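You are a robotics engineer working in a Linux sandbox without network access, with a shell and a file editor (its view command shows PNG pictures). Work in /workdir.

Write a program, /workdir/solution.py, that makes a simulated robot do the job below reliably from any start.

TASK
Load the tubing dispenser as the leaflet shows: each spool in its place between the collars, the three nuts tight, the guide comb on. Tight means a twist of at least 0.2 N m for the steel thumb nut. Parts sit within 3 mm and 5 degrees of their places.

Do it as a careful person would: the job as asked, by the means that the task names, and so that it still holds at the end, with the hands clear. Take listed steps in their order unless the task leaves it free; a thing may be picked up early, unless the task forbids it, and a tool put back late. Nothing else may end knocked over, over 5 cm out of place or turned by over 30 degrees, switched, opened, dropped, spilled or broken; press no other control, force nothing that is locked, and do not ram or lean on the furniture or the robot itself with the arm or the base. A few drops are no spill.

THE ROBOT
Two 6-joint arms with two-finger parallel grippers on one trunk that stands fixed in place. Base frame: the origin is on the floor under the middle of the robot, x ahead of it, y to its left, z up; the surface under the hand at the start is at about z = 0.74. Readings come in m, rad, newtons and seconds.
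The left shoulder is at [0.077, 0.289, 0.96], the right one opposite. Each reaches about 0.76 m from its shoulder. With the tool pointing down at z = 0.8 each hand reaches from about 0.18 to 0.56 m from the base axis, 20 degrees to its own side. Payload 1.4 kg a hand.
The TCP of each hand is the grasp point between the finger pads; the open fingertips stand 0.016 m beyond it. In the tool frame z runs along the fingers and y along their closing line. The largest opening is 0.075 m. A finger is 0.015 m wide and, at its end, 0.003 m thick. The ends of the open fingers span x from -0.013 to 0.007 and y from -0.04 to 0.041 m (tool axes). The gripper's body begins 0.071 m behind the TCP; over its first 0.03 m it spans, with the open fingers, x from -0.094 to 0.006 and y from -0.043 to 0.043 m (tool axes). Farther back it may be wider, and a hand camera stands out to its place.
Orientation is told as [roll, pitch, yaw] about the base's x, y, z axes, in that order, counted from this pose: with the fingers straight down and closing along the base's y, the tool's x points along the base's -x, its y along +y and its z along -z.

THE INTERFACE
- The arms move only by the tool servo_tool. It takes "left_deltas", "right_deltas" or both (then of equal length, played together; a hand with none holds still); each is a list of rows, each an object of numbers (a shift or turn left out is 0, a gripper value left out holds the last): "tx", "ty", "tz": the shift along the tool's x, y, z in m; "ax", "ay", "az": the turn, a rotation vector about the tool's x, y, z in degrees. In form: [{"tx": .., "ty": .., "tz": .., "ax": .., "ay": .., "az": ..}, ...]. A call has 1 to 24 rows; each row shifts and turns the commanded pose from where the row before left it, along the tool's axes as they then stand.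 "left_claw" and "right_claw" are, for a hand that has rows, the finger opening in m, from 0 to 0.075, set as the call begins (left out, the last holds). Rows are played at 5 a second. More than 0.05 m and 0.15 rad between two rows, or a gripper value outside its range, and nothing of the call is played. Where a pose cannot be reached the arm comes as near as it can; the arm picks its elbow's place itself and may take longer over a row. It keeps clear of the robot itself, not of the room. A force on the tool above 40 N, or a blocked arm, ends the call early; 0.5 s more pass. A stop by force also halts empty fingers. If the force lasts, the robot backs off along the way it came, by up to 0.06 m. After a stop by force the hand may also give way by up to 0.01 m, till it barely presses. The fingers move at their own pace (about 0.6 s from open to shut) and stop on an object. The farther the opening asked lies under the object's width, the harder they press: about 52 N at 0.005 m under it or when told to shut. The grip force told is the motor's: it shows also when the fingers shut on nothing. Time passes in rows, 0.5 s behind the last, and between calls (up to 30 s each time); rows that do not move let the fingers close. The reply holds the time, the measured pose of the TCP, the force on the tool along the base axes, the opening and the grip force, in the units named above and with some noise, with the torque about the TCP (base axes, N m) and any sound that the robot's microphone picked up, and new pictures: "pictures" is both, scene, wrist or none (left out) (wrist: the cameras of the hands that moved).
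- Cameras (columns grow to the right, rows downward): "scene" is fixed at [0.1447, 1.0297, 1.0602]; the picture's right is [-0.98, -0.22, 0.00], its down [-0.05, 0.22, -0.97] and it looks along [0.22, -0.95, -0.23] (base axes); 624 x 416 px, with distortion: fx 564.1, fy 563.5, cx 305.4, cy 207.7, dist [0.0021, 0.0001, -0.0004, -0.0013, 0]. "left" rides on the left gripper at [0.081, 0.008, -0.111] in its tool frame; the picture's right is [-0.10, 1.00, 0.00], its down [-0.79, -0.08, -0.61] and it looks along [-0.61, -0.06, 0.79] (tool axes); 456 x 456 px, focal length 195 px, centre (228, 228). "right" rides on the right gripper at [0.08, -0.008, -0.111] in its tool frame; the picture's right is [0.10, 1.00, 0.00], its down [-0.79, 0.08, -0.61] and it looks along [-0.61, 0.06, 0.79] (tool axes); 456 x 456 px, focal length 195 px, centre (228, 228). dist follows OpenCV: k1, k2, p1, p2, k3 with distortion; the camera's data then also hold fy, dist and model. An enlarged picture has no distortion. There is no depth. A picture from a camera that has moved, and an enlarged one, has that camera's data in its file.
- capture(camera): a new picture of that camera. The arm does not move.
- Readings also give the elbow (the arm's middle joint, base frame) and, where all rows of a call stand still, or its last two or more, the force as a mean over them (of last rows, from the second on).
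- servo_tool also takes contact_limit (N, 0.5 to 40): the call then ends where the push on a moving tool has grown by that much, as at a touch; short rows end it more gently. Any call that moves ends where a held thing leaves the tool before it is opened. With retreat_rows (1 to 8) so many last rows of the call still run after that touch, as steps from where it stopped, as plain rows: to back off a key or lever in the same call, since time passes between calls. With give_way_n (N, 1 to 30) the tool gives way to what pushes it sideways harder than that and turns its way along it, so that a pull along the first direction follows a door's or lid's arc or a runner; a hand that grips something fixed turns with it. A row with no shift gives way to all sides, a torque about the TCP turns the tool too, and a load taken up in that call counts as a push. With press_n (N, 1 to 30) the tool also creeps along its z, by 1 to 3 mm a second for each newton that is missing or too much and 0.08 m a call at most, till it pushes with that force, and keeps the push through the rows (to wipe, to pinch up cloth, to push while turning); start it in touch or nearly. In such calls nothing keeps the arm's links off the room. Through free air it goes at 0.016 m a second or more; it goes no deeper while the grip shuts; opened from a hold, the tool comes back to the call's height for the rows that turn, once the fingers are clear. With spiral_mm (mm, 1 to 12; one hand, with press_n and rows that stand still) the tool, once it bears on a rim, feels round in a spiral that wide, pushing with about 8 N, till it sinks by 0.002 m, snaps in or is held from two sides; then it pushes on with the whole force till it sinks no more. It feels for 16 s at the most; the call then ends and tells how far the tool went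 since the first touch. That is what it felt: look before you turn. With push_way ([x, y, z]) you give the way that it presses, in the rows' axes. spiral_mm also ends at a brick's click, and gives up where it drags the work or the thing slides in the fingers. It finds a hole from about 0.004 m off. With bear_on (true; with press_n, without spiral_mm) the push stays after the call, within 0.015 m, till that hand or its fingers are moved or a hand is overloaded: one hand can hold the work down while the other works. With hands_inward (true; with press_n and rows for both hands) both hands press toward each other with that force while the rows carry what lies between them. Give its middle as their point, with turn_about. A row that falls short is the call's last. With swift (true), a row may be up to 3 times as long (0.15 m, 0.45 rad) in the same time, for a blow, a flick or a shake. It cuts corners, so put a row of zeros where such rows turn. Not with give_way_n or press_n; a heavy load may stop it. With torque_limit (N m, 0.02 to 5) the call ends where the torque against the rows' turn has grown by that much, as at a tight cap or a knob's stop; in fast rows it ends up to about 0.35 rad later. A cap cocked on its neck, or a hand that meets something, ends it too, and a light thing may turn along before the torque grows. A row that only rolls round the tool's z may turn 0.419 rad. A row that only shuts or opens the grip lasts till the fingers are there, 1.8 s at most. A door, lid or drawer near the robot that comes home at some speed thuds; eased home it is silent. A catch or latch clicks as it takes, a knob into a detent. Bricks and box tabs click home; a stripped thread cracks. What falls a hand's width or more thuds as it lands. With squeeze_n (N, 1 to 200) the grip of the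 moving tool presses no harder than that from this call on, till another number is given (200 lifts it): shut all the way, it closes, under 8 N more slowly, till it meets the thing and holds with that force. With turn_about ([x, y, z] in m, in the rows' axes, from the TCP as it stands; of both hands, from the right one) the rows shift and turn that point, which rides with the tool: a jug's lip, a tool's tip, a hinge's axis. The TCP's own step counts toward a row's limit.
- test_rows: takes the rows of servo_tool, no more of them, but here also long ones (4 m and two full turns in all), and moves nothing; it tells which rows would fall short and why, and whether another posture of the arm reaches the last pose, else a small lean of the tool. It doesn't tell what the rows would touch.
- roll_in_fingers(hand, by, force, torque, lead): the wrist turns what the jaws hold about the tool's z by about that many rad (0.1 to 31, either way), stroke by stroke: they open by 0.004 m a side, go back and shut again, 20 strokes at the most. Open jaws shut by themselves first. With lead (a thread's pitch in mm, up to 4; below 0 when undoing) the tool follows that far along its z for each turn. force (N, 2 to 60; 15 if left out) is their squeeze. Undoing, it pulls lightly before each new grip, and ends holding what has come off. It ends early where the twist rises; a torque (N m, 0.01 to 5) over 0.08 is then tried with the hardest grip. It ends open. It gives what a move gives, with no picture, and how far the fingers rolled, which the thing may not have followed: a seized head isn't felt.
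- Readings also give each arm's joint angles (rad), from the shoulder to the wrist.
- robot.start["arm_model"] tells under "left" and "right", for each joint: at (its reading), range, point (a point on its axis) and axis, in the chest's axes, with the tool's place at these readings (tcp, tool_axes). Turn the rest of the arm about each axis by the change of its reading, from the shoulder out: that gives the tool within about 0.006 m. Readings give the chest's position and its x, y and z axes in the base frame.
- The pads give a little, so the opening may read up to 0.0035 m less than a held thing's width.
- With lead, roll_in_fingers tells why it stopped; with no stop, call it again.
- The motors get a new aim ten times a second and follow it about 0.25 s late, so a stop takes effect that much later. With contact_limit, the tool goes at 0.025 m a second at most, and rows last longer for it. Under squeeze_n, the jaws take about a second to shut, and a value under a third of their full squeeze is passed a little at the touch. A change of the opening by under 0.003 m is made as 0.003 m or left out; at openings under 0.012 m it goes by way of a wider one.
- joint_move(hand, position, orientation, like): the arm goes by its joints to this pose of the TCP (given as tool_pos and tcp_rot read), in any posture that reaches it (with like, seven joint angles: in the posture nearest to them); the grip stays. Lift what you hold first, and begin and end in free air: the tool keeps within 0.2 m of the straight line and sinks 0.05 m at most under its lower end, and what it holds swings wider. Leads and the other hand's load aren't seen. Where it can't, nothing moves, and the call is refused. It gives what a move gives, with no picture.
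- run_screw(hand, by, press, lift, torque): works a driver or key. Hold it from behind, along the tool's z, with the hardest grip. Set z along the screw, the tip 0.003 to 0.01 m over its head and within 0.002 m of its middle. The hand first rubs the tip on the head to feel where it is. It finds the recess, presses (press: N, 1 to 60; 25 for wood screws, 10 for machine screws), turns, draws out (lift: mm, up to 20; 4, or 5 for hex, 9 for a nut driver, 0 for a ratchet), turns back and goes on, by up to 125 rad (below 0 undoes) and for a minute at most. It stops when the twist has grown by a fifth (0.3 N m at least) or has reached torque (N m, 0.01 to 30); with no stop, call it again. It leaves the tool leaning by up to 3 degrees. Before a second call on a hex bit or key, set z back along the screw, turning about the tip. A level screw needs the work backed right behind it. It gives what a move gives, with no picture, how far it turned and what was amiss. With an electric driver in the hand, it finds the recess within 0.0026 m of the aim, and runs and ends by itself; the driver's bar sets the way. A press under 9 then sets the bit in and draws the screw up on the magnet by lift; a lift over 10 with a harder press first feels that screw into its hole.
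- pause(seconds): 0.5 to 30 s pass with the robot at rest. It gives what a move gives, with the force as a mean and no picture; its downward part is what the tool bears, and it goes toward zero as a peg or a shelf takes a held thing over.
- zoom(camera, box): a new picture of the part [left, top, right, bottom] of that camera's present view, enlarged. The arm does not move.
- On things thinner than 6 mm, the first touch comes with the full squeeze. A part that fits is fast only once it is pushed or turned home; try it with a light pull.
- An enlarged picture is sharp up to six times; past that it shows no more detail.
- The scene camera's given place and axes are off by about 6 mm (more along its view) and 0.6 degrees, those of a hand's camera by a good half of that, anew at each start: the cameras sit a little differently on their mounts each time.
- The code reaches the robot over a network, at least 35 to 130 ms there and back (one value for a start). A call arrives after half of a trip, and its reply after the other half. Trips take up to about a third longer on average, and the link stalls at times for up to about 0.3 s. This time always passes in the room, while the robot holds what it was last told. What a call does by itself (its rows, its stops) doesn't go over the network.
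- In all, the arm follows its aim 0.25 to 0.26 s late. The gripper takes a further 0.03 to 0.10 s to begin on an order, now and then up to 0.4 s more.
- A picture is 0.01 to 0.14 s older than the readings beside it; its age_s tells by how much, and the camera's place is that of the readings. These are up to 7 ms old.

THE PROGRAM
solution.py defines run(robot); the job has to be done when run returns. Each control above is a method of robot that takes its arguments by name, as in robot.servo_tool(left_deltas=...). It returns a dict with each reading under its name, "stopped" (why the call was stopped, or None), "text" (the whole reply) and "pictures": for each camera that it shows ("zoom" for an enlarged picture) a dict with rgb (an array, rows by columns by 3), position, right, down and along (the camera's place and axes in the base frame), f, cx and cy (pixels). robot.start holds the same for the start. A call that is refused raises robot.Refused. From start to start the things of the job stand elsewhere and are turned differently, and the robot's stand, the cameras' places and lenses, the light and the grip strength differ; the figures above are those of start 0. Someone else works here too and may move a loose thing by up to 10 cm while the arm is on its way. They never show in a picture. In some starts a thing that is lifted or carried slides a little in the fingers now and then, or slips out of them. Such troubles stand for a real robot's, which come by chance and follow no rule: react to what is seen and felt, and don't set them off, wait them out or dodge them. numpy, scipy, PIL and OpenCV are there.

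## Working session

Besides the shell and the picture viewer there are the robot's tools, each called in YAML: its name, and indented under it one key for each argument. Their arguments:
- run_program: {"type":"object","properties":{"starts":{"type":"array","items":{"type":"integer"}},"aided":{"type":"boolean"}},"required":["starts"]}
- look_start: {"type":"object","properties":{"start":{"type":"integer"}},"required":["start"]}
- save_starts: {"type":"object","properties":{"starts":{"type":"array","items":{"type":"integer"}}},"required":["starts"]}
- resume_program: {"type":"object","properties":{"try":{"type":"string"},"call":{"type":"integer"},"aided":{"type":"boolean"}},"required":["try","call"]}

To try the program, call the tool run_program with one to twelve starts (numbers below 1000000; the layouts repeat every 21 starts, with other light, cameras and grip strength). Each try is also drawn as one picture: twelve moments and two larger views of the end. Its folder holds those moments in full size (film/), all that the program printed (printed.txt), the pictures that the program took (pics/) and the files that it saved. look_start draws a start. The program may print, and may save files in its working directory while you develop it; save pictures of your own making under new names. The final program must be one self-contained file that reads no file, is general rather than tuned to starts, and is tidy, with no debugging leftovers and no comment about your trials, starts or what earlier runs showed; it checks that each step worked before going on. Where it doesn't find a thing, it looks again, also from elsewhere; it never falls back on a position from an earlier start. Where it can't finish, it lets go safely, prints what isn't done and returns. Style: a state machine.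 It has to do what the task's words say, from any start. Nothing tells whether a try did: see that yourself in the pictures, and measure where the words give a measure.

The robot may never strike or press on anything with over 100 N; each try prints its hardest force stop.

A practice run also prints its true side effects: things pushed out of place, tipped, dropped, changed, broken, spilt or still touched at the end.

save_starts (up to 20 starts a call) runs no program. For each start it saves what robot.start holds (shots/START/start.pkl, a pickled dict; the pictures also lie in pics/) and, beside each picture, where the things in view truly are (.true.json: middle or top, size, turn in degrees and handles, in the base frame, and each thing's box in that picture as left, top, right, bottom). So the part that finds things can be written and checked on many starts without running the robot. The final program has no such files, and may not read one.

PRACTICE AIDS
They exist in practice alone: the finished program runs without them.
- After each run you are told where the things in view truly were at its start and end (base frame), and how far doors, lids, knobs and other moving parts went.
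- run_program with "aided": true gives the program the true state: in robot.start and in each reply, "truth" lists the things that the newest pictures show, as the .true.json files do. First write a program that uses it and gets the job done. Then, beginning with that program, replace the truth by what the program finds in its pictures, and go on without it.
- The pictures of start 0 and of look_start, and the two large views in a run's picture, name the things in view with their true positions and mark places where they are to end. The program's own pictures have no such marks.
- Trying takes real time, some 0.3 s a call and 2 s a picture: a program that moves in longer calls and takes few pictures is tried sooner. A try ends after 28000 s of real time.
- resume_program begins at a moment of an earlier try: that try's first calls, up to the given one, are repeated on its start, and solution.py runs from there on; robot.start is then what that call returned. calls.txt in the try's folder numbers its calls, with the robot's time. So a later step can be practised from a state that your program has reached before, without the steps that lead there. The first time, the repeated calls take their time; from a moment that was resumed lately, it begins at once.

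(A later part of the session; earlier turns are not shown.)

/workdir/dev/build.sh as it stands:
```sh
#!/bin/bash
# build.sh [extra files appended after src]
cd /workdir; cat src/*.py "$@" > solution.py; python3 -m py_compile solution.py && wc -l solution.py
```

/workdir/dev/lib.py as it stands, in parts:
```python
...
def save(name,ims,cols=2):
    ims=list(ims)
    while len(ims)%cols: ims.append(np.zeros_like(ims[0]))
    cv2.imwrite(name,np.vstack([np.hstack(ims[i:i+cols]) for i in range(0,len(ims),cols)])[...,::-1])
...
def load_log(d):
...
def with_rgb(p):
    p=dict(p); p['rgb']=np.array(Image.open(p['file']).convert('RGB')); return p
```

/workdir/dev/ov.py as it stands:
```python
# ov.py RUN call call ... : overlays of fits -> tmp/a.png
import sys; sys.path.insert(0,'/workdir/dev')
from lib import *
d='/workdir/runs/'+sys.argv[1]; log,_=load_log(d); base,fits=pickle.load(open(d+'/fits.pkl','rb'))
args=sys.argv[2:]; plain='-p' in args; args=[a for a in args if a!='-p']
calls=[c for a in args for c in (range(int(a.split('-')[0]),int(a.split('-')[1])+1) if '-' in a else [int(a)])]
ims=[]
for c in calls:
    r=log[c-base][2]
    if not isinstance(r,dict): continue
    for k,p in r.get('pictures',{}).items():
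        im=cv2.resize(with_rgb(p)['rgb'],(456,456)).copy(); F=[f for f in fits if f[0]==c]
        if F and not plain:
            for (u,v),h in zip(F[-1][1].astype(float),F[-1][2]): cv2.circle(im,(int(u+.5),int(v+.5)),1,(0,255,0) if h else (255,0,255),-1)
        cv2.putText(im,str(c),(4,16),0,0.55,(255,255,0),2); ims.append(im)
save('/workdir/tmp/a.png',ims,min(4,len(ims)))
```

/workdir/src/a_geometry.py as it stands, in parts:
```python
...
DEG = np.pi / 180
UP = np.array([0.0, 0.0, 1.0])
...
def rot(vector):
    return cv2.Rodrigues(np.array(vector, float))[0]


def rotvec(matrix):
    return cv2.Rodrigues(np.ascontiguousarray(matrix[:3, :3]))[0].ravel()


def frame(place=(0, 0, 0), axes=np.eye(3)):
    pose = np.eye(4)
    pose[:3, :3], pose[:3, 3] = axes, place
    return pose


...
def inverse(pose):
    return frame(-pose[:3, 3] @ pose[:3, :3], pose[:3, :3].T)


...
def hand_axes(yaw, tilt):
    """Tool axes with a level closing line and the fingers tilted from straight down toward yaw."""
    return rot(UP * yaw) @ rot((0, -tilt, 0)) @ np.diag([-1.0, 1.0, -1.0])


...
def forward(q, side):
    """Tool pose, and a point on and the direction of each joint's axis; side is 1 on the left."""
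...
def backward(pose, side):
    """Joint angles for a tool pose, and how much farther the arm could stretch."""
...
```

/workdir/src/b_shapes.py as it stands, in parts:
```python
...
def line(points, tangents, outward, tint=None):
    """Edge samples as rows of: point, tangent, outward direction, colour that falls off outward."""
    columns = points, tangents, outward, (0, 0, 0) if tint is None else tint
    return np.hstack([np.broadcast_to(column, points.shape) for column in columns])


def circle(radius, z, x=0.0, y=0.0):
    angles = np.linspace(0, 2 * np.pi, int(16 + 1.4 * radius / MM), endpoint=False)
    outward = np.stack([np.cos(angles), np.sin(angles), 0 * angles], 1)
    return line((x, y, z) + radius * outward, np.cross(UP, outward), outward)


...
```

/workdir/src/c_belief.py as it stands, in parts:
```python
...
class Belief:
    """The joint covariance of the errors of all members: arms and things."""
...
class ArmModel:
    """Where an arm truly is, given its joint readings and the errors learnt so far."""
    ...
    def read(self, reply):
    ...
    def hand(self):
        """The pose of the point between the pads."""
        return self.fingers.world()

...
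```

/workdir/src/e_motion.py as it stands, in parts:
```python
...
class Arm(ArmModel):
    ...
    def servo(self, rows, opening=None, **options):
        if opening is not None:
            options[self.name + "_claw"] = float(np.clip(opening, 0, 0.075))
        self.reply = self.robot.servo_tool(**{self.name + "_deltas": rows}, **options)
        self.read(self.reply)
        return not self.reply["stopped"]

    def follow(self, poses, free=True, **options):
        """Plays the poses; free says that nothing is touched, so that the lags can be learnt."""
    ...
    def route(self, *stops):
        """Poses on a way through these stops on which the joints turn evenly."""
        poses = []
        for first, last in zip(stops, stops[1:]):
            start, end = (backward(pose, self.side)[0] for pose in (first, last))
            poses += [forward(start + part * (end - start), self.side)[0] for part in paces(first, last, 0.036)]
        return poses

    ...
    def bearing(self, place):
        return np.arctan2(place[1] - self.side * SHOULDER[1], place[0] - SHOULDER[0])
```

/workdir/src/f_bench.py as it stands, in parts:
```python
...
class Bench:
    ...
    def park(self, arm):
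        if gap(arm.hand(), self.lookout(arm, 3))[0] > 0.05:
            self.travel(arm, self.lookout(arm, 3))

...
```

```bash
cd /workdir && sed -n '/== choose 0/,$p' runs/012_start13/notes.txt | cut -c1-150; tail -5 runs/012_start13/calls.txt | cut -c1-200
```

```text
[17] == choose 0
[17] == pick 0 brass collar left tilt 26 merit 0.98
[20]    fit brass collar 0.91/132 | 
[22]    fit brass collar 0.83/133 | 
[23]    reach 2.9 -> 0.4 in 1
[26]    fit brass collar 0.96/105 | 
[26] == place 0
[28]    fit base 0.81/552 | 
[29]    fit brass collar 0.97/105 | 
[34]    reach 5.0 -> 1.7 in 5
[35]    fit brass collar 0.94/105 | 
[40]    reach 1.7 -> 1.0 in 5
[41] down [-0.8 -0.1 -0.1] [0.8, 0.0, 1.9]
[42] down [-0.8  0.6  0.1] [-0.3, 0.5, 0.8]
[44] == check 0
[46]    fit base 0.76/548 | 
[47]    fit brass collar 0.97/79 | 
[47] == choose 1
[47] == pick 1 brass collar right tilt 34 merit 0.93
[51]    fit brass collar 0.90/135 | 
[53]    fit brass collar 0.84/134 | 
[55]    reach 1.3 -> 0.6 in 2
[58]    fit brass collar 0.85/103 | nut 0.00/1
[58] == place 1
[60]    fit base 0.75/461 | 
[61]    fit brass collar 0.89/103 | 
[66]    reach 7.7 -> 2.1 in 5
[67]    fit brass collar 0.88/103 | 
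[72]    reach 2.4 -> 1.7 in 5
[73] down [-0.2  0.1  2.1] [-0.6, 0.8, 0.8]
[74] down [ 0.6 -0.9 -0. ] [0.5, 1.6, -0.8]
[76] == check 1
[78]    fit base 0.83/460 | 
[79]    fit brass collar 0.96/100 | 
[79] == choose 2
[79] == pick 2 brass collar right tilt 26 merit 0.98
[82]    fit brass collar 0.90/132 | 
[84]    fit brass collar 0.87/133 | 
[88]    reach 1.4 -> 0.3 in 4
[91]    fit brass collar 0.95/103 | 
[91] == place 2
[93]    fit base 0.73/541 | 
[94]    fit brass collar 0.91/103 | 
[99]    reach 8.1 -> 0.7 in 5
[100]    fit brass collar 0.93/103 | 
[105]    reach 0.7 -> 1.4 in 5
[106] down [-0.9  0.7  0.5] [1.5, 0.2, 0.6]
[107] down [-0.1 -0.5  0.2] [-0.5, 0.2, 0.4]
[109] == check 2
[111]    fit base 0.76/533 | 
[112]    fit brass collar 0.99/81 | 
[112] == choose 3
[112] == pick 3 spool left tilt 26 merit 0.97
[116]    fit spool 0.62/137 | spool 0.22/65 spool 0.36/83
[118]    fit spool 0.71/125 | 
[123]    reach 2.2 -> 1.4 in 5
[126]    fit spool 0.74/122 | 
[126] == place 3
[128]    fit base 0.79/504 | 
[129]    fit spool 0.76/122 | 
[134]    reach 6.6 -> 1.5 in 5
[135]    fit spool 0.73/122 | 
[140]    reach 1.7 -> 2.6 in 5
[141] down [ 0.5 -0.6  1.3] [-0.2, -0.1, 2.5]
[142] down [ 0.1 -0.   0.9] [1.1, -0.9, -0.6]
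[144] == check 3
[146]    fit base 0.71/501 | 
[147]    fit spool 0.63/106 | 
143 169.2 s servo_tool
144 171.4 s servo_tool
145 173.1 s servo_tool
146 173.2 s zoom
147 173.5 s zoom
```

```bash
cd /workdir && cat > dev/jl.py <<'E'
import sys; sys.path.insert(0,'/workdir/dev')
from lib import *
def joint_log(d):
    log,_=load_log(d); out={'left':[],'right':[]}
    B=Belief(); A={h:ArmModel(B,h) for h in out}; cmd={}
    for h,a in A.items(): a.read(log[0][2]); cmd[h]=forward(a.q,a.side)[0]; out[h].append((0,a.q.copy(),a.q.copy(),0))
    for i,(n,kw,r) in enumerate(log):
        for h,a in A.items():
            if n=='servo_tool' and h+'_deltas' in kw and isinstance(r,dict):
                for row in kw[h+'_deltas']:
                    cmd[h]=cmd[h]@frame([row.get(k,0) for k in ('tx','ty','tz')],rot(np.array([row.get(k,0) for k in ('ax','ay','az')])*DEG))
                a.read(r); out[h].append((i,backward(cmd[h],a.side)[0],a.q.copy(),len(kw[h+'_deltas'])))
    return out
if __name__=='__main__':
    o=joint_log('/workdir/runs/'+sys.argv[1])[sys.argv[2]]; lo,hi=int(sys.argv[3]),int(sys.argv[4])
    np.set_printoptions(precision=1,floatmode='fixed',formatter={'float':lambda x:'%6.1f'%x})
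    for p,c in zip(o,o[1:]):
        if lo<=c[0]<=hi: print('%3d %2d'%(c[0],c[3]),'daim',np.clip((c[1]-p[1])*1e3,-999,999),'dq',np.clip((c[2]-p[2])*1e3,-999,999),'lag',(c[1]-c[2])*1e3)
E
python3 dev/jl.py 012_start13 right 48 110; python3 dev/ov.py 012_start13 20 22 26 28 29 46 118 129
```

```text
 49  8 daim [ 229.7   98.8  909.1 -999.0  -20.0   88.8] dq [ 231.3   74.3  912.9 -999.0   -2.7   87.9] lag [  -2.6    9.9    4.6   -7.1   -7.5   -0.9]
 50  1 daim [   0.0    0.0    0.0    0.0    0.0    0.0] dq [   1.5    0.3    0.0   -0.0    0.7    1.1] lag [  -4.1    9.6    4.6   -7.0   -8.2   -2.0]
 52  4 daim [ -16.6  106.4   21.7 -130.4   -4.3  -14.2] dq [ -16.9  104.4   15.4 -118.4   -7.1  -15.0] lag [  -3.8   11.6   10.9  -19.1   -5.5   -1.2]
 54  1 daim [  -1.8    0.0    3.6   -5.9   20.0    4.8] dq [  -1.3    2.3    3.4   -9.8   12.7    3.1] lag [  -4.3    9.3   11.1  -15.2    1.8    0.5]
 55  1 daim [  -0.6  -28.0    1.1   -0.4  -16.0   -3.8] dq [  -0.3   -5.5    6.9   -8.6   -5.9   -3.0] lag [  -4.6  -13.1    5.3   -7.0   -8.3   -0.3]
 56  1 daim [   0.0    0.0    0.0    0.0    0.0    0.0] dq [   1.7    0.7   -0.3   -0.1    2.2    1.0] lag [  -6.3  -13.9    5.6   -6.9  -10.5   -1.2]
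 57  5 daim [  -0.0 -148.0  -47.1  193.9   -0.0   -0.0] dq [  -3.3 -145.5  -30.0  178.0   -2.4    0.1] lag [  -3.0  -16.4  -11.5    9.0   -8.1   -1.3]
 59 16 daim [ 609.1  678.3 -999.0  922.2   18.0   25.0] dq [ 604.2  641.3 -999.0  915.4   25.1   28.0] lag [   1.9   20.6  -26.7   15.8  -15.2   -4.3]
 62  1 daim [   1.1   -0.4   60.3  -55.8   -3.8   -2.5] dq [   0.3    9.9   28.1  -30.3  -10.5   -1.1] lag [   2.8   10.3    5.5   -9.7   -8.5   -5.6]
 63  1 daim [   0.0  -32.2  -30.3   26.5   17.4   -1.5] dq [   1.0   -3.0   -5.7   14.3    5.7   -3.9] lag [   1.8  -18.9  -19.1    2.5    3.2   -3.1]
 64  1 daim [  -0.0   -4.4   27.4  -24.3  -14.3    7.3] dq [  -1.2   -1.0    5.1  -10.5   -7.2    4.1] lag [   3.0  -22.4    3.2  -11.3   -3.9    0.1]
 65  1 daim [   0.0   -2.8  -27.1   -0.7   13.5   -6.0] dq [   1.3   -2.6    0.2   -7.4    5.2   -4.1] lag [   1.7  -22.5  -24.1   -4.6    4.4   -1.8]
 66  1 daim [   0.0   -1.2   -3.1   18.2    1.5    6.0] dq [  -0.2   -1.8  -10.3    8.6   -1.9   -0.0] lag [   1.9  -21.9  -16.9    4.9    7.8    4.2]
 68  1 daim [  -0.0   36.2   28.0    1.8    0.9   -0.3] dq [  -1.7    1.3    9.8    1.2   -0.1    0.0] lag [   3.6   12.9    1.3    5.6    8.9    3.8]
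 69  1 daim [  -0.1    0.6  -26.0   -0.0    2.6    0.3] dq [   0.5    2.1   -6.5    4.4   -0.1    0.0] lag [   3.0   11.4  -18.2    1.2   11.6    4.1]
 70  1 daim [   1.0  -34.5    0.0  -17.4    2.7    0.4] dq [   0.6   -1.9   -3.0  -15.0    4.4    3.9] lag [   3.4  -21.2  -15.2   -1.2    9.9    0.7]
 71  1 daim [   0.0    0.0   22.2   15.9   -0.0   -4.7] dq [   0.3   -4.5   10.6    2.4    0.9    0.0] lag [   3.1  -16.7   -3.7   12.4    9.0   -4.1]
 72  1 daim [   0.0   34.3  -21.9    5.1  -20.0   -0.4] dq [   0.3    2.4    0.6    5.8   -8.1   -2.0] lag [   2.8   15.2  -26.2   11.6   -2.9   -2.6]
 73  6 daim [   0.0   20.8  115.9 -131.5   19.7   -0.0] dq [   1.3   20.2   84.4 -106.7    8.2   -0.1] lag [   1.5   15.9    5.3  -13.2    8.6   -2.5]
 74 10 daim [  -7.6   66.4  117.2 -184.0  -20.2   -0.0] dq [  -4.8   71.2  115.4 -182.7   -3.1   -2.0] lag [  -1.3   11.1    7.1  -14.5   -8.6   -0.5]
 75  1 daim [   0.0    0.0    0.0    0.0    0.0    0.0] dq [   1.5    0.9   -0.3   -3.9   -5.2    0.0] lag [  -2.7   10.2    7.4  -10.6   -3.4   -0.6]
 76  8 daim [   0.0 -118.5 -296.5  372.7    0.0    0.0] dq [  -1.0  -89.9 -269.6  346.0    0.0   -0.0] lag [  -1.7  -18.4  -19.4   16.1   -3.4   -0.6]
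 77  6 daim [  19.5  184.5 -383.7  575.5   20.9   19.5] dq [  14.4  152.8 -395.7  574.0    7.2   13.9] lag [   3.4   13.2   -7.4   17.6   10.3    5.0]
 80 14 daim [-440.4 -666.8  999.0 -999.0  -35.0  -37.5] dq [-433.7 -632.8  999.0 -999.0  -18.0  -33.0] lag [  -3.3  -20.8   12.9  -10.4   -6.6    0.6]
 81  1 daim [   0.0    0.0    0.0    0.0    0.0    0.0] dq [   0.0    0.3   -0.0   -0.1    0.0   -0.0] lag [  -3.3  -21.1   13.0  -10.3   -6.6    0.6]
 83  5 daim [  10.7  121.8   29.5 -109.6   22.9    7.6] dq [   5.6   89.7   36.3 -112.5    8.7    7.1] lag [   1.9   10.9    6.2   -7.3    7.6    1.1]
 85  1 daim [   1.4  -34.2  -19.7   24.6  -18.0   -4.4] dq [   0.0   -4.9   -3.4   11.7   -4.0   -4.0] lag [   3.2  -18.4  -10.1    5.6   -6.4    0.7]
 86  1 daim [   0.8   31.3   19.4  -23.8   15.7    2.5] dq [  -2.8    3.0    4.0  -20.4    0.4   -0.1] lag [   6.8   10.0    5.3    2.2    8.9    3.2]
 87  1 daim [   0.4  -30.9  -19.4   23.6    0.2    0.2] dq [   4.6   -3.4   -2.9   17.6    3.7    2.1] lag [   2.6  -17.6  -11.2    8.2    5.4    1.4]
 88  1 daim [   0.0   30.5   18.5  -17.0  -15.4   -1.9] dq [  -2.0    2.4    1.3   -9.0   -9.1   -2.0] lag [   4.6   10.5    6.1    0.2   -1.0    1.5]
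 89  1 daim [   0.0    0.0    0.0    0.0    0.0    0.0] dq [  -0.0   -0.3    0.1    0.1   -0.0    0.0] lag [   4.6   10.9    6.0    0.1   -1.0    1.5]
 90  5 daim [  -0.0 -136.8  -49.0  147.7   -0.0   -0.0] dq [   3.8 -105.3  -33.7  141.3    1.6    0.1] lag [   0.8  -20.6   -9.3    6.5   -2.6    1.4]
 92 12 daim [ 280.9  443.9 -999.0  788.7    3.3   12.9] dq [ 276.3  422.8 -999.0  796.6   10.7   15.8] lag [   5.4    0.5    6.7   -1.5  -10.0   -1.5]
 95  1 daim [   0.9  -37.8   61.5  -57.0   -6.7   -2.5] dq [   0.9   -8.2   65.2  -51.1   -8.3   -1.9] lag [   5.4  -29.0    2.9   -7.4   -8.5   -2.1]
 96  1 daim [   0.7   -7.8   -5.2   -4.9   -0.6   -0.5] dq [   0.9   -2.8   -2.3    0.6    0.3   -1.1] lag [   5.3  -34.0    0.1  -12.9   -9.4   -1.6]
 97  1 daim [   0.0   -5.2    0.0   -4.9    0.0   -0.0] dq [   1.7  -15.3   -0.7   -4.0   -0.2    0.1] lag [   3.5  -23.9    0.7  -13.8   -9.1   -1.7]
 98  1 daim [  -8.4   35.7    4.2   -2.5    0.0    0.0] dq [  -3.0    1.6    9.9  -15.9    0.0   -0.0] lag [  -1.8   10.2   -5.1   -0.4   -9.1   -1.7]
 99  1 daim [  -0.0    5.3   -4.2   14.6    0.0    0.0] dq [   0.3    1.0   -0.5    5.0   -0.1   -2.0] lag [  -2.1   14.4   -8.8    9.2   -9.0    0.3]
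101  1 daim [  -2.8    4.0   -7.5    6.2   -0.1    3.6] dq [  -3.9    1.8    0.6    0.3   -4.0    0.0] lag [  -1.0   16.7  -17.0   15.2   -5.1    3.9]
102  1 daim [   7.2    2.9   -6.9    5.2   16.7    0.5] dq [   4.9    6.2   -9.2    9.2    5.3    1.9] lag [   1.3   13.3  -14.7   11.2    6.2    2.6]
103  1 daim [  -7.1  -41.3   -1.4  -16.9  -15.4    0.8] dq [  -2.9   -2.0   -5.1   -2.5   -3.4    0.1] lag [  -3.0  -25.9  -11.0   -3.1   -5.8    3.3]
104  1 daim [  -1.9    0.0   17.9   16.4   14.7    0.3] dq [  -1.5   -6.6    4.9    4.7    1.8    0.0] lag [  -3.4  -19.3    2.0    8.6    7.0    3.5]
105  1 daim [  -1.5   40.0  -15.7  -16.4    0.7    0.4] dq [  -2.6    7.2   -3.4   -6.5    0.5   -0.1] lag [  -2.3   13.6  -10.3   -1.4    7.3    4.0]
106  7 daim [   9.0   19.0  112.6 -114.5    0.0   -0.1] dq [   4.6   22.9   89.0 -100.4   -0.5    0.1] lag [   2.1    9.7   13.2  -15.5    7.7    3.8]
107  9 daim [  -8.9   61.5  115.3 -176.8    0.0    0.2] dq [  -4.0   60.3  118.3 -179.3    1.3    0.9] lag [  -2.8   10.9   10.3  -13.0    6.4    3.1]
108  1 daim [   0.0    0.0    0.0    0.0    0.0    0.0] dq [   0.7    1.7   -0.1   -0.0    1.8    0.1] lag [  -3.5    9.2   10.4  -13.0    4.7    3.1]
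109  7 daim [   0.0 -119.8 -283.6  367.8    0.0    0.0] dq [   0.4  -89.4 -249.8  333.3   -0.1    0.0] lag [  -3.9  -21.2  -23.3   21.6    4.8    3.0]
110  4 daim [  32.2  250.4 -444.7  426.5   13.9   14.9] dq [  27.2  215.7 -448.9  424.9    9.2   10.9] lag [   1.1   13.6  -19.1   23.1    9.5    7.0]
```

View /workdir/tmp/a.png

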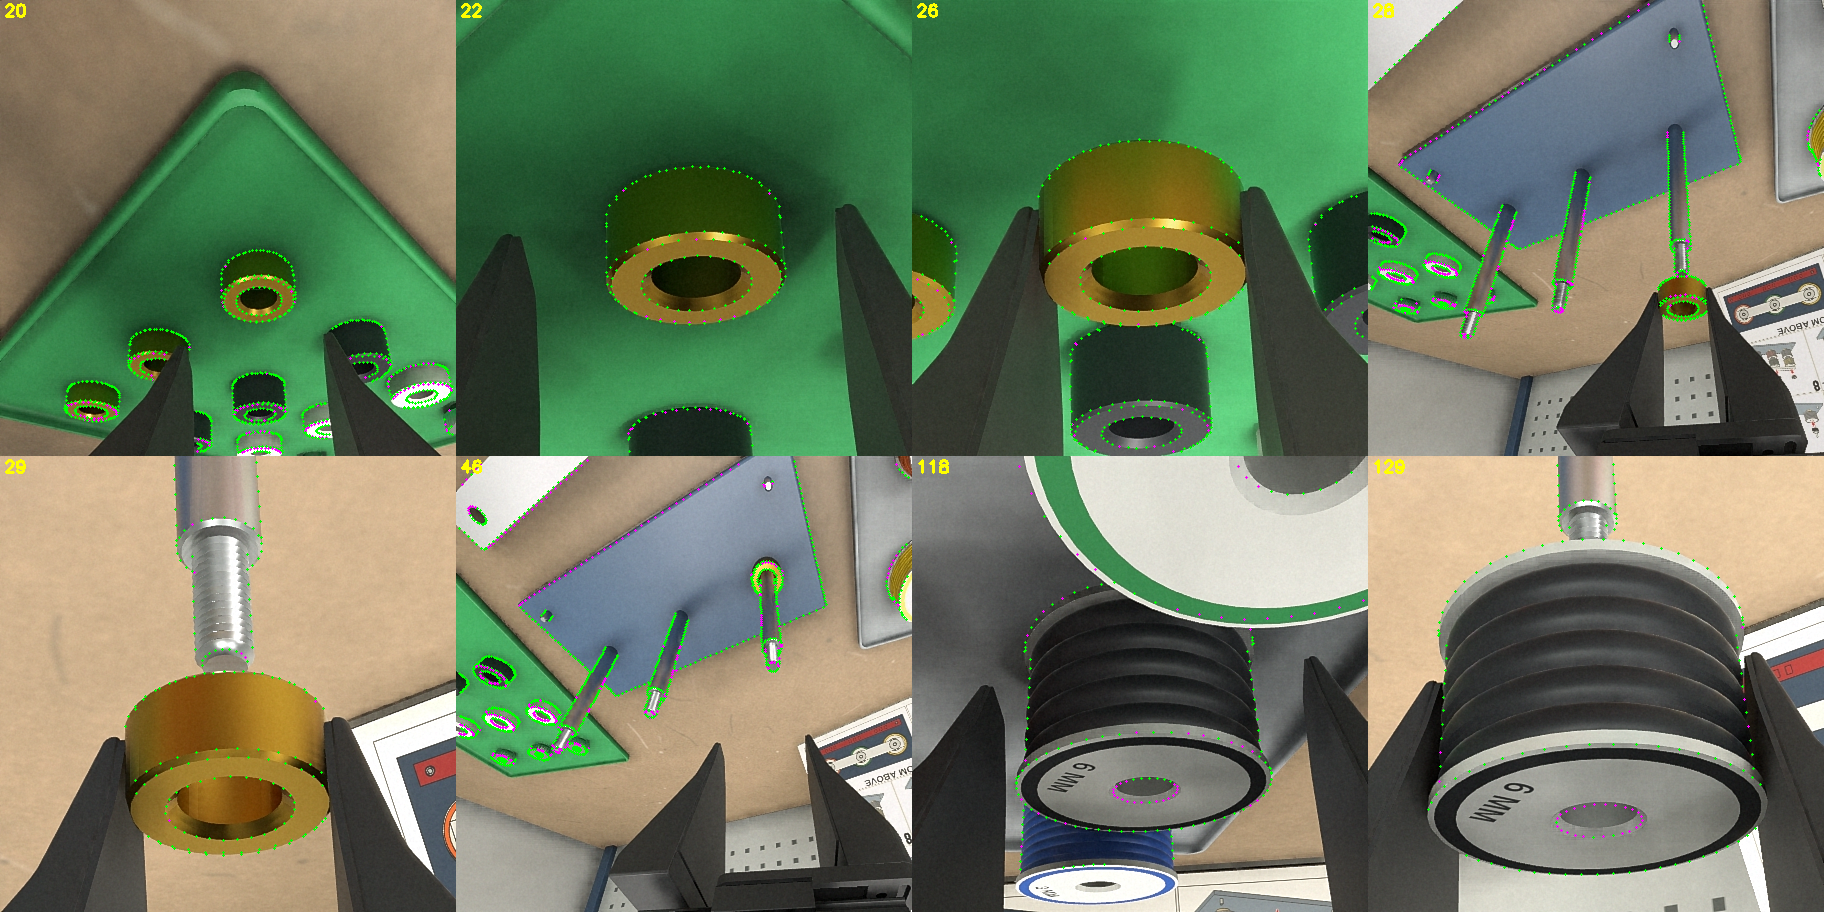

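```bash
cd /workdir && cat > dev/x.py <<'E'
def rows_to(a,aims):
    rows=[]
    for after in aims:
        move=inverse(forward(a.aim,a.side)[0])@forward(after,a.side)[0]; v=[*move[:3,3],*rotvec(move)/DEG]
        rows.append({k:float(x) for k,x in zip(("tx","ty","tz","ax","ay","az"),v)}); a.aim=after
    return rows
def HOOK(job):
    b=job.bench; a=b.arms[0]; b.park(b.arms[1]); job.state=None
    for pos,tilt in (((0.5,-0.05,0.93),35),):
        pos=np.array(pos); a.follow(a.route(a.hand(),frame(pos,hand_axes(a.bearing(pos),tilt*DEG))))
        st=np.array([1.2,4,4,3,2.5,1.2])*1e-3*np.array([1,1,-1,1,1,1])
        for sg,n in ((1,10),(-1,20),(1,20)):
            for k in range(n):
                a.servo(rows_to(a,[a.aim+sg*st])); q1=a.q.copy(); 
                if k%4==3: a.servo([{}]*3)
                REC.notes.append(('stair',a.aim.copy(),q1,a.q.copy()))
        amp=np.array([5,28,22,16,12,5])*1e-3; rs=np.random.default_rng(0); c=a.aim.copy()
        for k in range(24):
            c=c+rs.normal(0,1,6)*st*0.7; n=(6,10)[k%2]
            aims=[c+amp*(-1)**(i+k//2)*np.array([1,1,-1,1,1,1])*1.3*(1-i/n) for i in range(n+1)]
            a.servo(rows_to(a,aims)); REC.notes.append(('dither%d'%n,a.aim.copy(),a.q.copy(),a.q.copy()))
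E
dev/build.sh dev/rec.py dev/x.py
```

```text
1370 solution.py
```

run_program:
  starts: [13]
  aided: true

```text
start 13: the program ran to its end; ended at 119 s after 88 calls; force stops 0; side effects: none; picture: runs/013_start13/film.png
truly, at the start (base frame, m): brass foot collar middle [0.398, -0.138, 0.75], turned -103.0 degrees; brass foot collar middle [0.384, -0.198, 0.75], turned -103.0 degrees; brass foot collar middle [0.371, -0.259, 0.75], turned -103.0 degrees; black tubing spool middle [0.463, 0.379, 0.762], turned -25.0 degrees; red tubing spool middle [0.368, 0.299, 0.762], turned 175.0 degrees; blue tubing spool middle [0.551, 0.372, 0.762], turned 15.0 degrees; black spacer middle [0.459, -0.151, 0.753], turned -103.0 degrees; black spacer middle [0.445, -0.212, 0.753], turned -103.0 degrees; black spacer middle [0.431, -0.272, 0.753], turned -103.0 degrees; yellow tubing spool middle [0.543, 0.284, 0.762], turned -105.0 degrees; green tubing spool middle [0.376, 0.387, 0.762], turned -65.0 degrees; orange tubing spool middle [0.456, 0.292, 0.762], turned -145.0 degrees; white brake collar middle [0.519, -0.165, 0.75], turned -103.0 degrees; white brake collar middle [0.505, -0.226, 0.75], turned -103.0 degrees; white brake collar middle [0.492, -0.286, 0.75], turned -103.0 degrees; top bar middle [0.372, 0.067, 0.746], turned -88.0 degrees
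truly, at the end (base frame, m): brass foot collar middle [0.398, -0.138, 0.75], turned -103.0 degrees; brass foot collar middle [0.384, -0.198, 0.75], turned -103.0 degrees; brass foot collar middle [0.371, -0.259, 0.75], turned -103.0 degrees; black tubing spool middle [0.463, 0.379, 0.762], turned -25.0 degrees; red tubing spool middle [0.368, 0.299, 0.762], turned 175.0 degrees; blue tubing spool middle [0.551, 0.372, 0.762], turned 15.0 degrees; black spacer middle [0.459, -0.151, 0.753], turned -103.0 degrees; black spacer middle [0.445, -0.212, 0.753], turned -103.0 degrees; black spacer middle [0.431, -0.272, 0.753], turned -103.0 degrees; yellow tubing spool middle [0.543, 0.284, 0.762], turned -105.0 degrees; green tubing spool middle [0.376, 0.387, 0.762], turned -65.0 degrees; orange tubing spool middle [0.456, 0.292, 0.762], turned -145.0 degrees; white brake collar middle [0.519, -0.165, 0.75], turned -103.0 degrees; white brake collar middle [0.505, -0.226, 0.75], turned -103.0 degrees; white brake collar middle [0.492, -0.286, 0.75], turned -103.0 degrees; top bar middle [0.372, 0.067, 0.746], turned -88.0 degrees
placed 0 calls 88 real 61 s
```

```bash
cd /workdir && python3 - <<'E'
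import sys; sys.path.insert(0,'/workdir/dev')
from lib import *
log,notes=load_log('runs/013_start13')
S=[n for n in notes if n[0]=='stair']; A=np.array([n[1] for n in S]); Q1=np.array([n[2] for n in S]); Q=np.array([n[3] for n in S])
ims=[]
for j in range(6):
    im=np.full((330,330,3),255,np.uint8); c=A[:,j].mean(); sc=150/max(np.ptp(A[:,j])/2,1e-4)
    P=lambda a,q:(int(165+(a-c)*sc),int(165-(q-c)*sc))
    cv2.line(im,(0,330),(330,0),(200,200,200))
    for k in range(len(A)):
        if k: cv2.line(im,P(A[k-1,j],Q[k-1,j]),P(A[k,j],Q1[k,j]),(0,0,255))
        cv2.line(im,P(A[k,j],Q1[k,j]),P(A[k,j],Q[k,j]),(255,0,0),2); cv2.circle(im,P(A[k,j],Q1[k,j]),2,(0,0,0))
    cv2.putText(im,'q%d span %.0f'%(j,np.ptp(A[:,j])*1e3),(4,16),0,0.5,(0,0,0)); ims.append(im)
save('tmp/a.png',ims,3)
np.set_printoptions(formatter={'float':lambda x:'%5.1f'%x})
for nm in ('dither6','dither10'):
    D=np.array([n[1]-n[2] for n in notes if n[0]==nm])*1e3; print(nm,'mean',D.mean(0),'even',D[::2].mean(0),'odd',D[1::2].mean(0),'std',D[::2].std(0),D[1::2].std(0))
E
```

```text
dither6 mean [ -2.2  -1.6  -3.2   0.5  -0.0  -1.3] even [ -1.8  -2.2  -3.4   0.3  -0.4  -1.3] odd [ -2.6  -1.0  -3.0   0.8   0.4  -1.4] std [  1.5   1.5   3.3   2.2   1.6   1.3] [  0.5   1.9   2.6   4.0   1.3   1.9]
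dither10 mean [ -1.8  -3.0  -1.0  -0.8   0.4  -1.4] even [ -2.0  -3.6  -0.9  -1.4  -0.1  -1.3] odd [ -1.6  -2.3  -1.2  -0.2   0.9  -1.5] std [  0.9   2.2   1.4   1.0   1.6   1.6] [  1.3   3.0   3.7   1.5   2.0   1.4]
```

View /workdir/tmp/a.png

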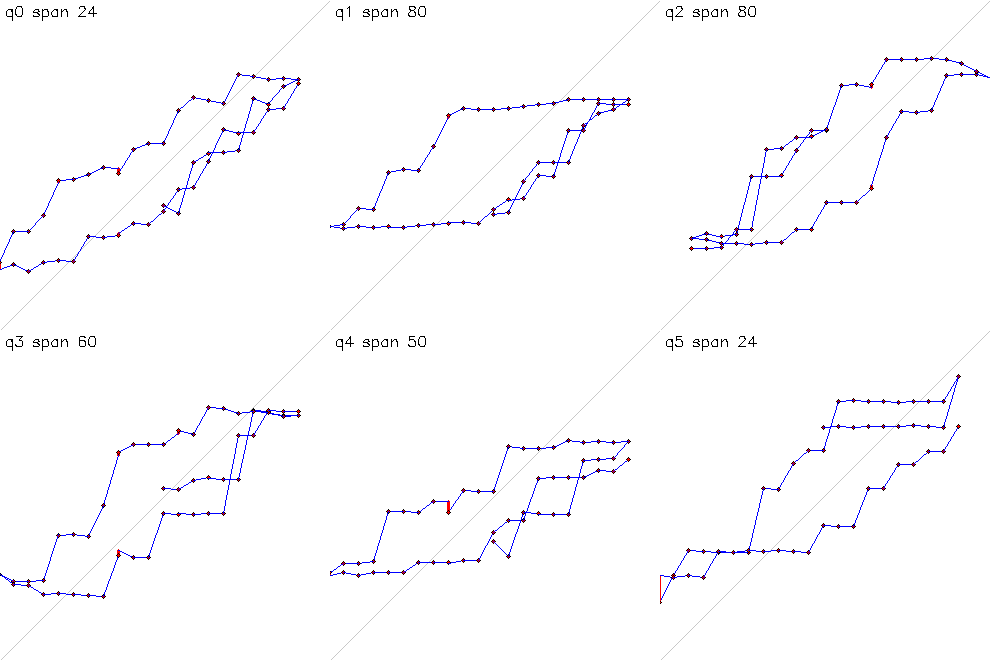

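```bash
cd /workdir && python3 - <<'E'
import sys; sys.path.insert(0,'/workdir/dev')
from lib import *
log,notes=load_log('runs/013_start13')
np.set_printoptions(formatter={'float':lambda x:'%5.1f'%x})
def err(n):
    A=forward(n[1],-1)[0]; Q=forward(n[3],-1)[0]; R=rot(UP*n[1][0]).T
    return np.r_[R@(Q[:3,3]-A[:3,3])*1e3, R@rotvec(Q[:3,:3]@A[:3,:3].T)*1e3]
for nm in ('dither6','dither10'):
    D=np.array([err(n) for n in notes if n[0]==nm]); print(nm,'mean',D.mean(0),'std',D.std(0))
for n in [n for n in notes if n[0]=='stair'][10:50]: print(err(n),(n[1]-n[3])*1e3)
E
```

```text
dither6 mean [ -0.8   1.2  -1.8   0.7   4.3   1.1] std [  0.6   0.6   0.8   1.6   2.3   1.1]
dither10 mean [ -0.6   1.0  -1.9   1.1   4.8   0.9] std [  0.6   0.5   1.1   1.3   2.4   1.5]
[ -0.8   0.4   3.6   7.8 -10.3   5.3] [  2.6  14.2 -11.8   7.9  10.9   2.0]
[ -0.4   0.6   3.0   6.4  -7.6   4.0] [  1.5  10.2  -6.7   4.1   8.4   0.8]
[ -0.2   1.0   2.2   5.1  -4.6   3.1] [  0.0   6.3  -2.8   1.1   6.0  -0.4]
[  0.1   1.3   1.4   3.5  -2.1   1.9] [ -1.4   2.2   1.5  -1.7   3.2  -1.6]
[  0.1   0.6   0.8   3.2   1.3  -0.9] [ -0.3  -0.9   5.0  -5.5   1.9  -2.8]
[  0.3   1.0   0.1   1.9   4.1  -1.9] [ -1.7  -4.4   9.0  -8.7  -0.5  -4.0]
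[  0.8   1.3  -1.2   0.7   4.6  -2.8] [ -3.2  -8.0   9.6  -6.3  -2.9  -5.3]
[  1.0   1.0  -1.9  -1.0   7.6  -5.2] [ -3.3 -11.4  13.2  -9.5  -5.8  -6.4]
[ -0.1   1.0  -4.8   1.4  15.2  -1.6] [ -1.8 -15.3  10.4 -10.4  -0.8  -3.7]
[  0.1   1.2  -5.7   0.1  18.2  -2.9] [ -3.0 -19.3  14.4 -13.4  -3.3  -4.9]
[  0.3   1.1  -6.6  -1.9  21.5  -3.8] [ -3.8 -23.4  18.3 -16.5  -6.0  -5.0]
[  0.0   0.8  -7.7  -3.0  24.3  -3.9] [ -3.4 -25.0  17.8 -17.2  -6.7  -4.2]
[ -0.6   1.1  -8.3  -4.2  22.6  -5.0] [ -4.7 -21.5   9.1 -10.2  -9.1  -5.4]
[ -0.6   1.2  -7.7  -7.0  19.8  -1.7] [ -5.4 -18.8   6.1  -7.1  -9.8  -1.6]
[ -0.3   1.2  -8.6  -8.5  23.0  -3.4] [ -6.2 -23.1  10.5 -10.4 -12.4  -2.7]
[ -0.2   1.3  -9.3  -9.9  25.9  -5.0] [ -7.1 -26.4  13.9 -13.4 -15.0  -3.9]
[ -0.0   1.6  -7.8  -4.2  19.4  -4.0] [ -5.7 -20.6   8.4  -7.2  -9.1  -5.2]
[  0.2   1.2  -8.7  -5.2  22.5  -6.4] [ -5.6 -24.8  12.4 -10.1 -11.3  -6.5]
[  0.7   1.4  -7.4  -7.7  21.1  -6.1] [ -6.8 -24.4  16.3 -13.0 -13.9  -5.7]
[  0.8   0.4  -8.0  -7.3  24.5  -9.2] [ -4.9 -28.0  21.0 -17.5 -14.4  -6.9]
[  0.6   0.3  -7.3  -6.6  20.5  -7.7] [ -4.2 -23.5  15.4 -12.4 -12.4  -5.5]
[ -0.2  -0.1  -7.4  -4.8  20.0  -6.8] [ -2.4 -20.0   9.2  -9.3  -9.4  -4.5]
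[ -0.4  -0.1  -6.6  -4.0  15.9  -5.0] [ -1.9 -15.7   4.2  -4.4  -7.3  -3.2]
[ -0.7  -0.2  -5.8  -1.4  13.3  -5.1] [ -0.9 -11.7   0.0  -1.6  -4.8  -4.0]
[ -0.9  -0.4  -4.9  -0.2   9.9  -4.0] [  0.4  -7.6  -3.8   1.5  -2.3  -2.8]
[ -1.1   0.0  -4.3  -0.2   7.2  -1.8] [ -0.4  -4.3  -7.8   4.9  -1.5  -1.6]
[ -1.3  -0.2  -3.5   1.1   4.0  -0.6] [  0.9  -0.5 -11.6   8.1   1.0  -0.4]
[ -1.7  -0.3  -1.3   2.5   3.5   1.0] [  1.7   3.0  -8.2   1.8   3.6   0.7]
[ -1.8  -0.2  -0.5   3.4  -0.2   2.9] [  2.1   7.0 -13.0   6.1   5.7   2.0]
[ -2.0  -0.5   0.5   4.7  -3.7   4.0] [  3.4  11.2 -16.8   9.2   8.2   3.2]
[ -1.2  -0.9   2.8   3.5  -5.9   1.8] [  3.6  11.5  -8.9   3.4   6.0   2.4]
[ -1.0  -0.6   3.1   3.1  -8.4   3.7] [  3.0  13.0 -11.1   6.5   6.4   3.6]
[ -1.2  -0.8   3.8   4.5 -11.2   5.1] [  4.1  16.6 -15.0   9.7   9.0   4.8]
[ -1.0  -1.0   2.7   1.9 -10.8   1.9] [  3.2  14.5 -16.0  12.3   4.5   3.0]
[ -1.2   0.0   3.7   3.1 -14.2   5.6] [  1.8  18.8 -19.8  15.3   6.9   4.2]
[  0.4  -0.3   4.5   5.6 -10.8   4.9] [  3.2  10.4  -2.4   2.9   9.3   3.4]
[  0.2  -0.5   5.4   6.9 -13.8   6.2] [  4.4  14.4  -6.4   5.9  11.8   4.6]
[ -0.2   0.0   3.9   8.0  -9.4   7.7] [  3.9  11.3  -5.6   3.8  13.2   4.8]
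[ -0.3  -0.2   5.0   9.4 -13.0   9.0] [  5.0  15.4  -9.3   7.0  15.8   6.0]
[ -0.5   0.4   5.8  10.3 -16.0   9.5] [  4.1  19.4 -13.3  10.0  16.3   5.2]
```

```bash
cd /workdir && python3 dev/ov.py 012_start13 -p 35 61 100 47 && python3 - <<'E'
import sys; sys.path.insert(0,'/workdir/dev')
from lib import *
log,_=load_log('runs/012_start13')
a=cv2.imread('tmp/a.png')[...,::-1]
crops=[]
for c,(x,y) in ((28,(20,120)),(28,(270,0)),(46,(40,110)),(60,(200,0))):
    im=with_rgb(list(log[c][2]['pictures'].values())[0])['rgb']; crops.append(cv2.resize(im[y:y+114,x:x+114],(456,456),interpolation=cv2.INTER_CUBIC))
save('tmp/a.png',[a,np.hstack(crops)],1)
E
```

```text
(no output)
```

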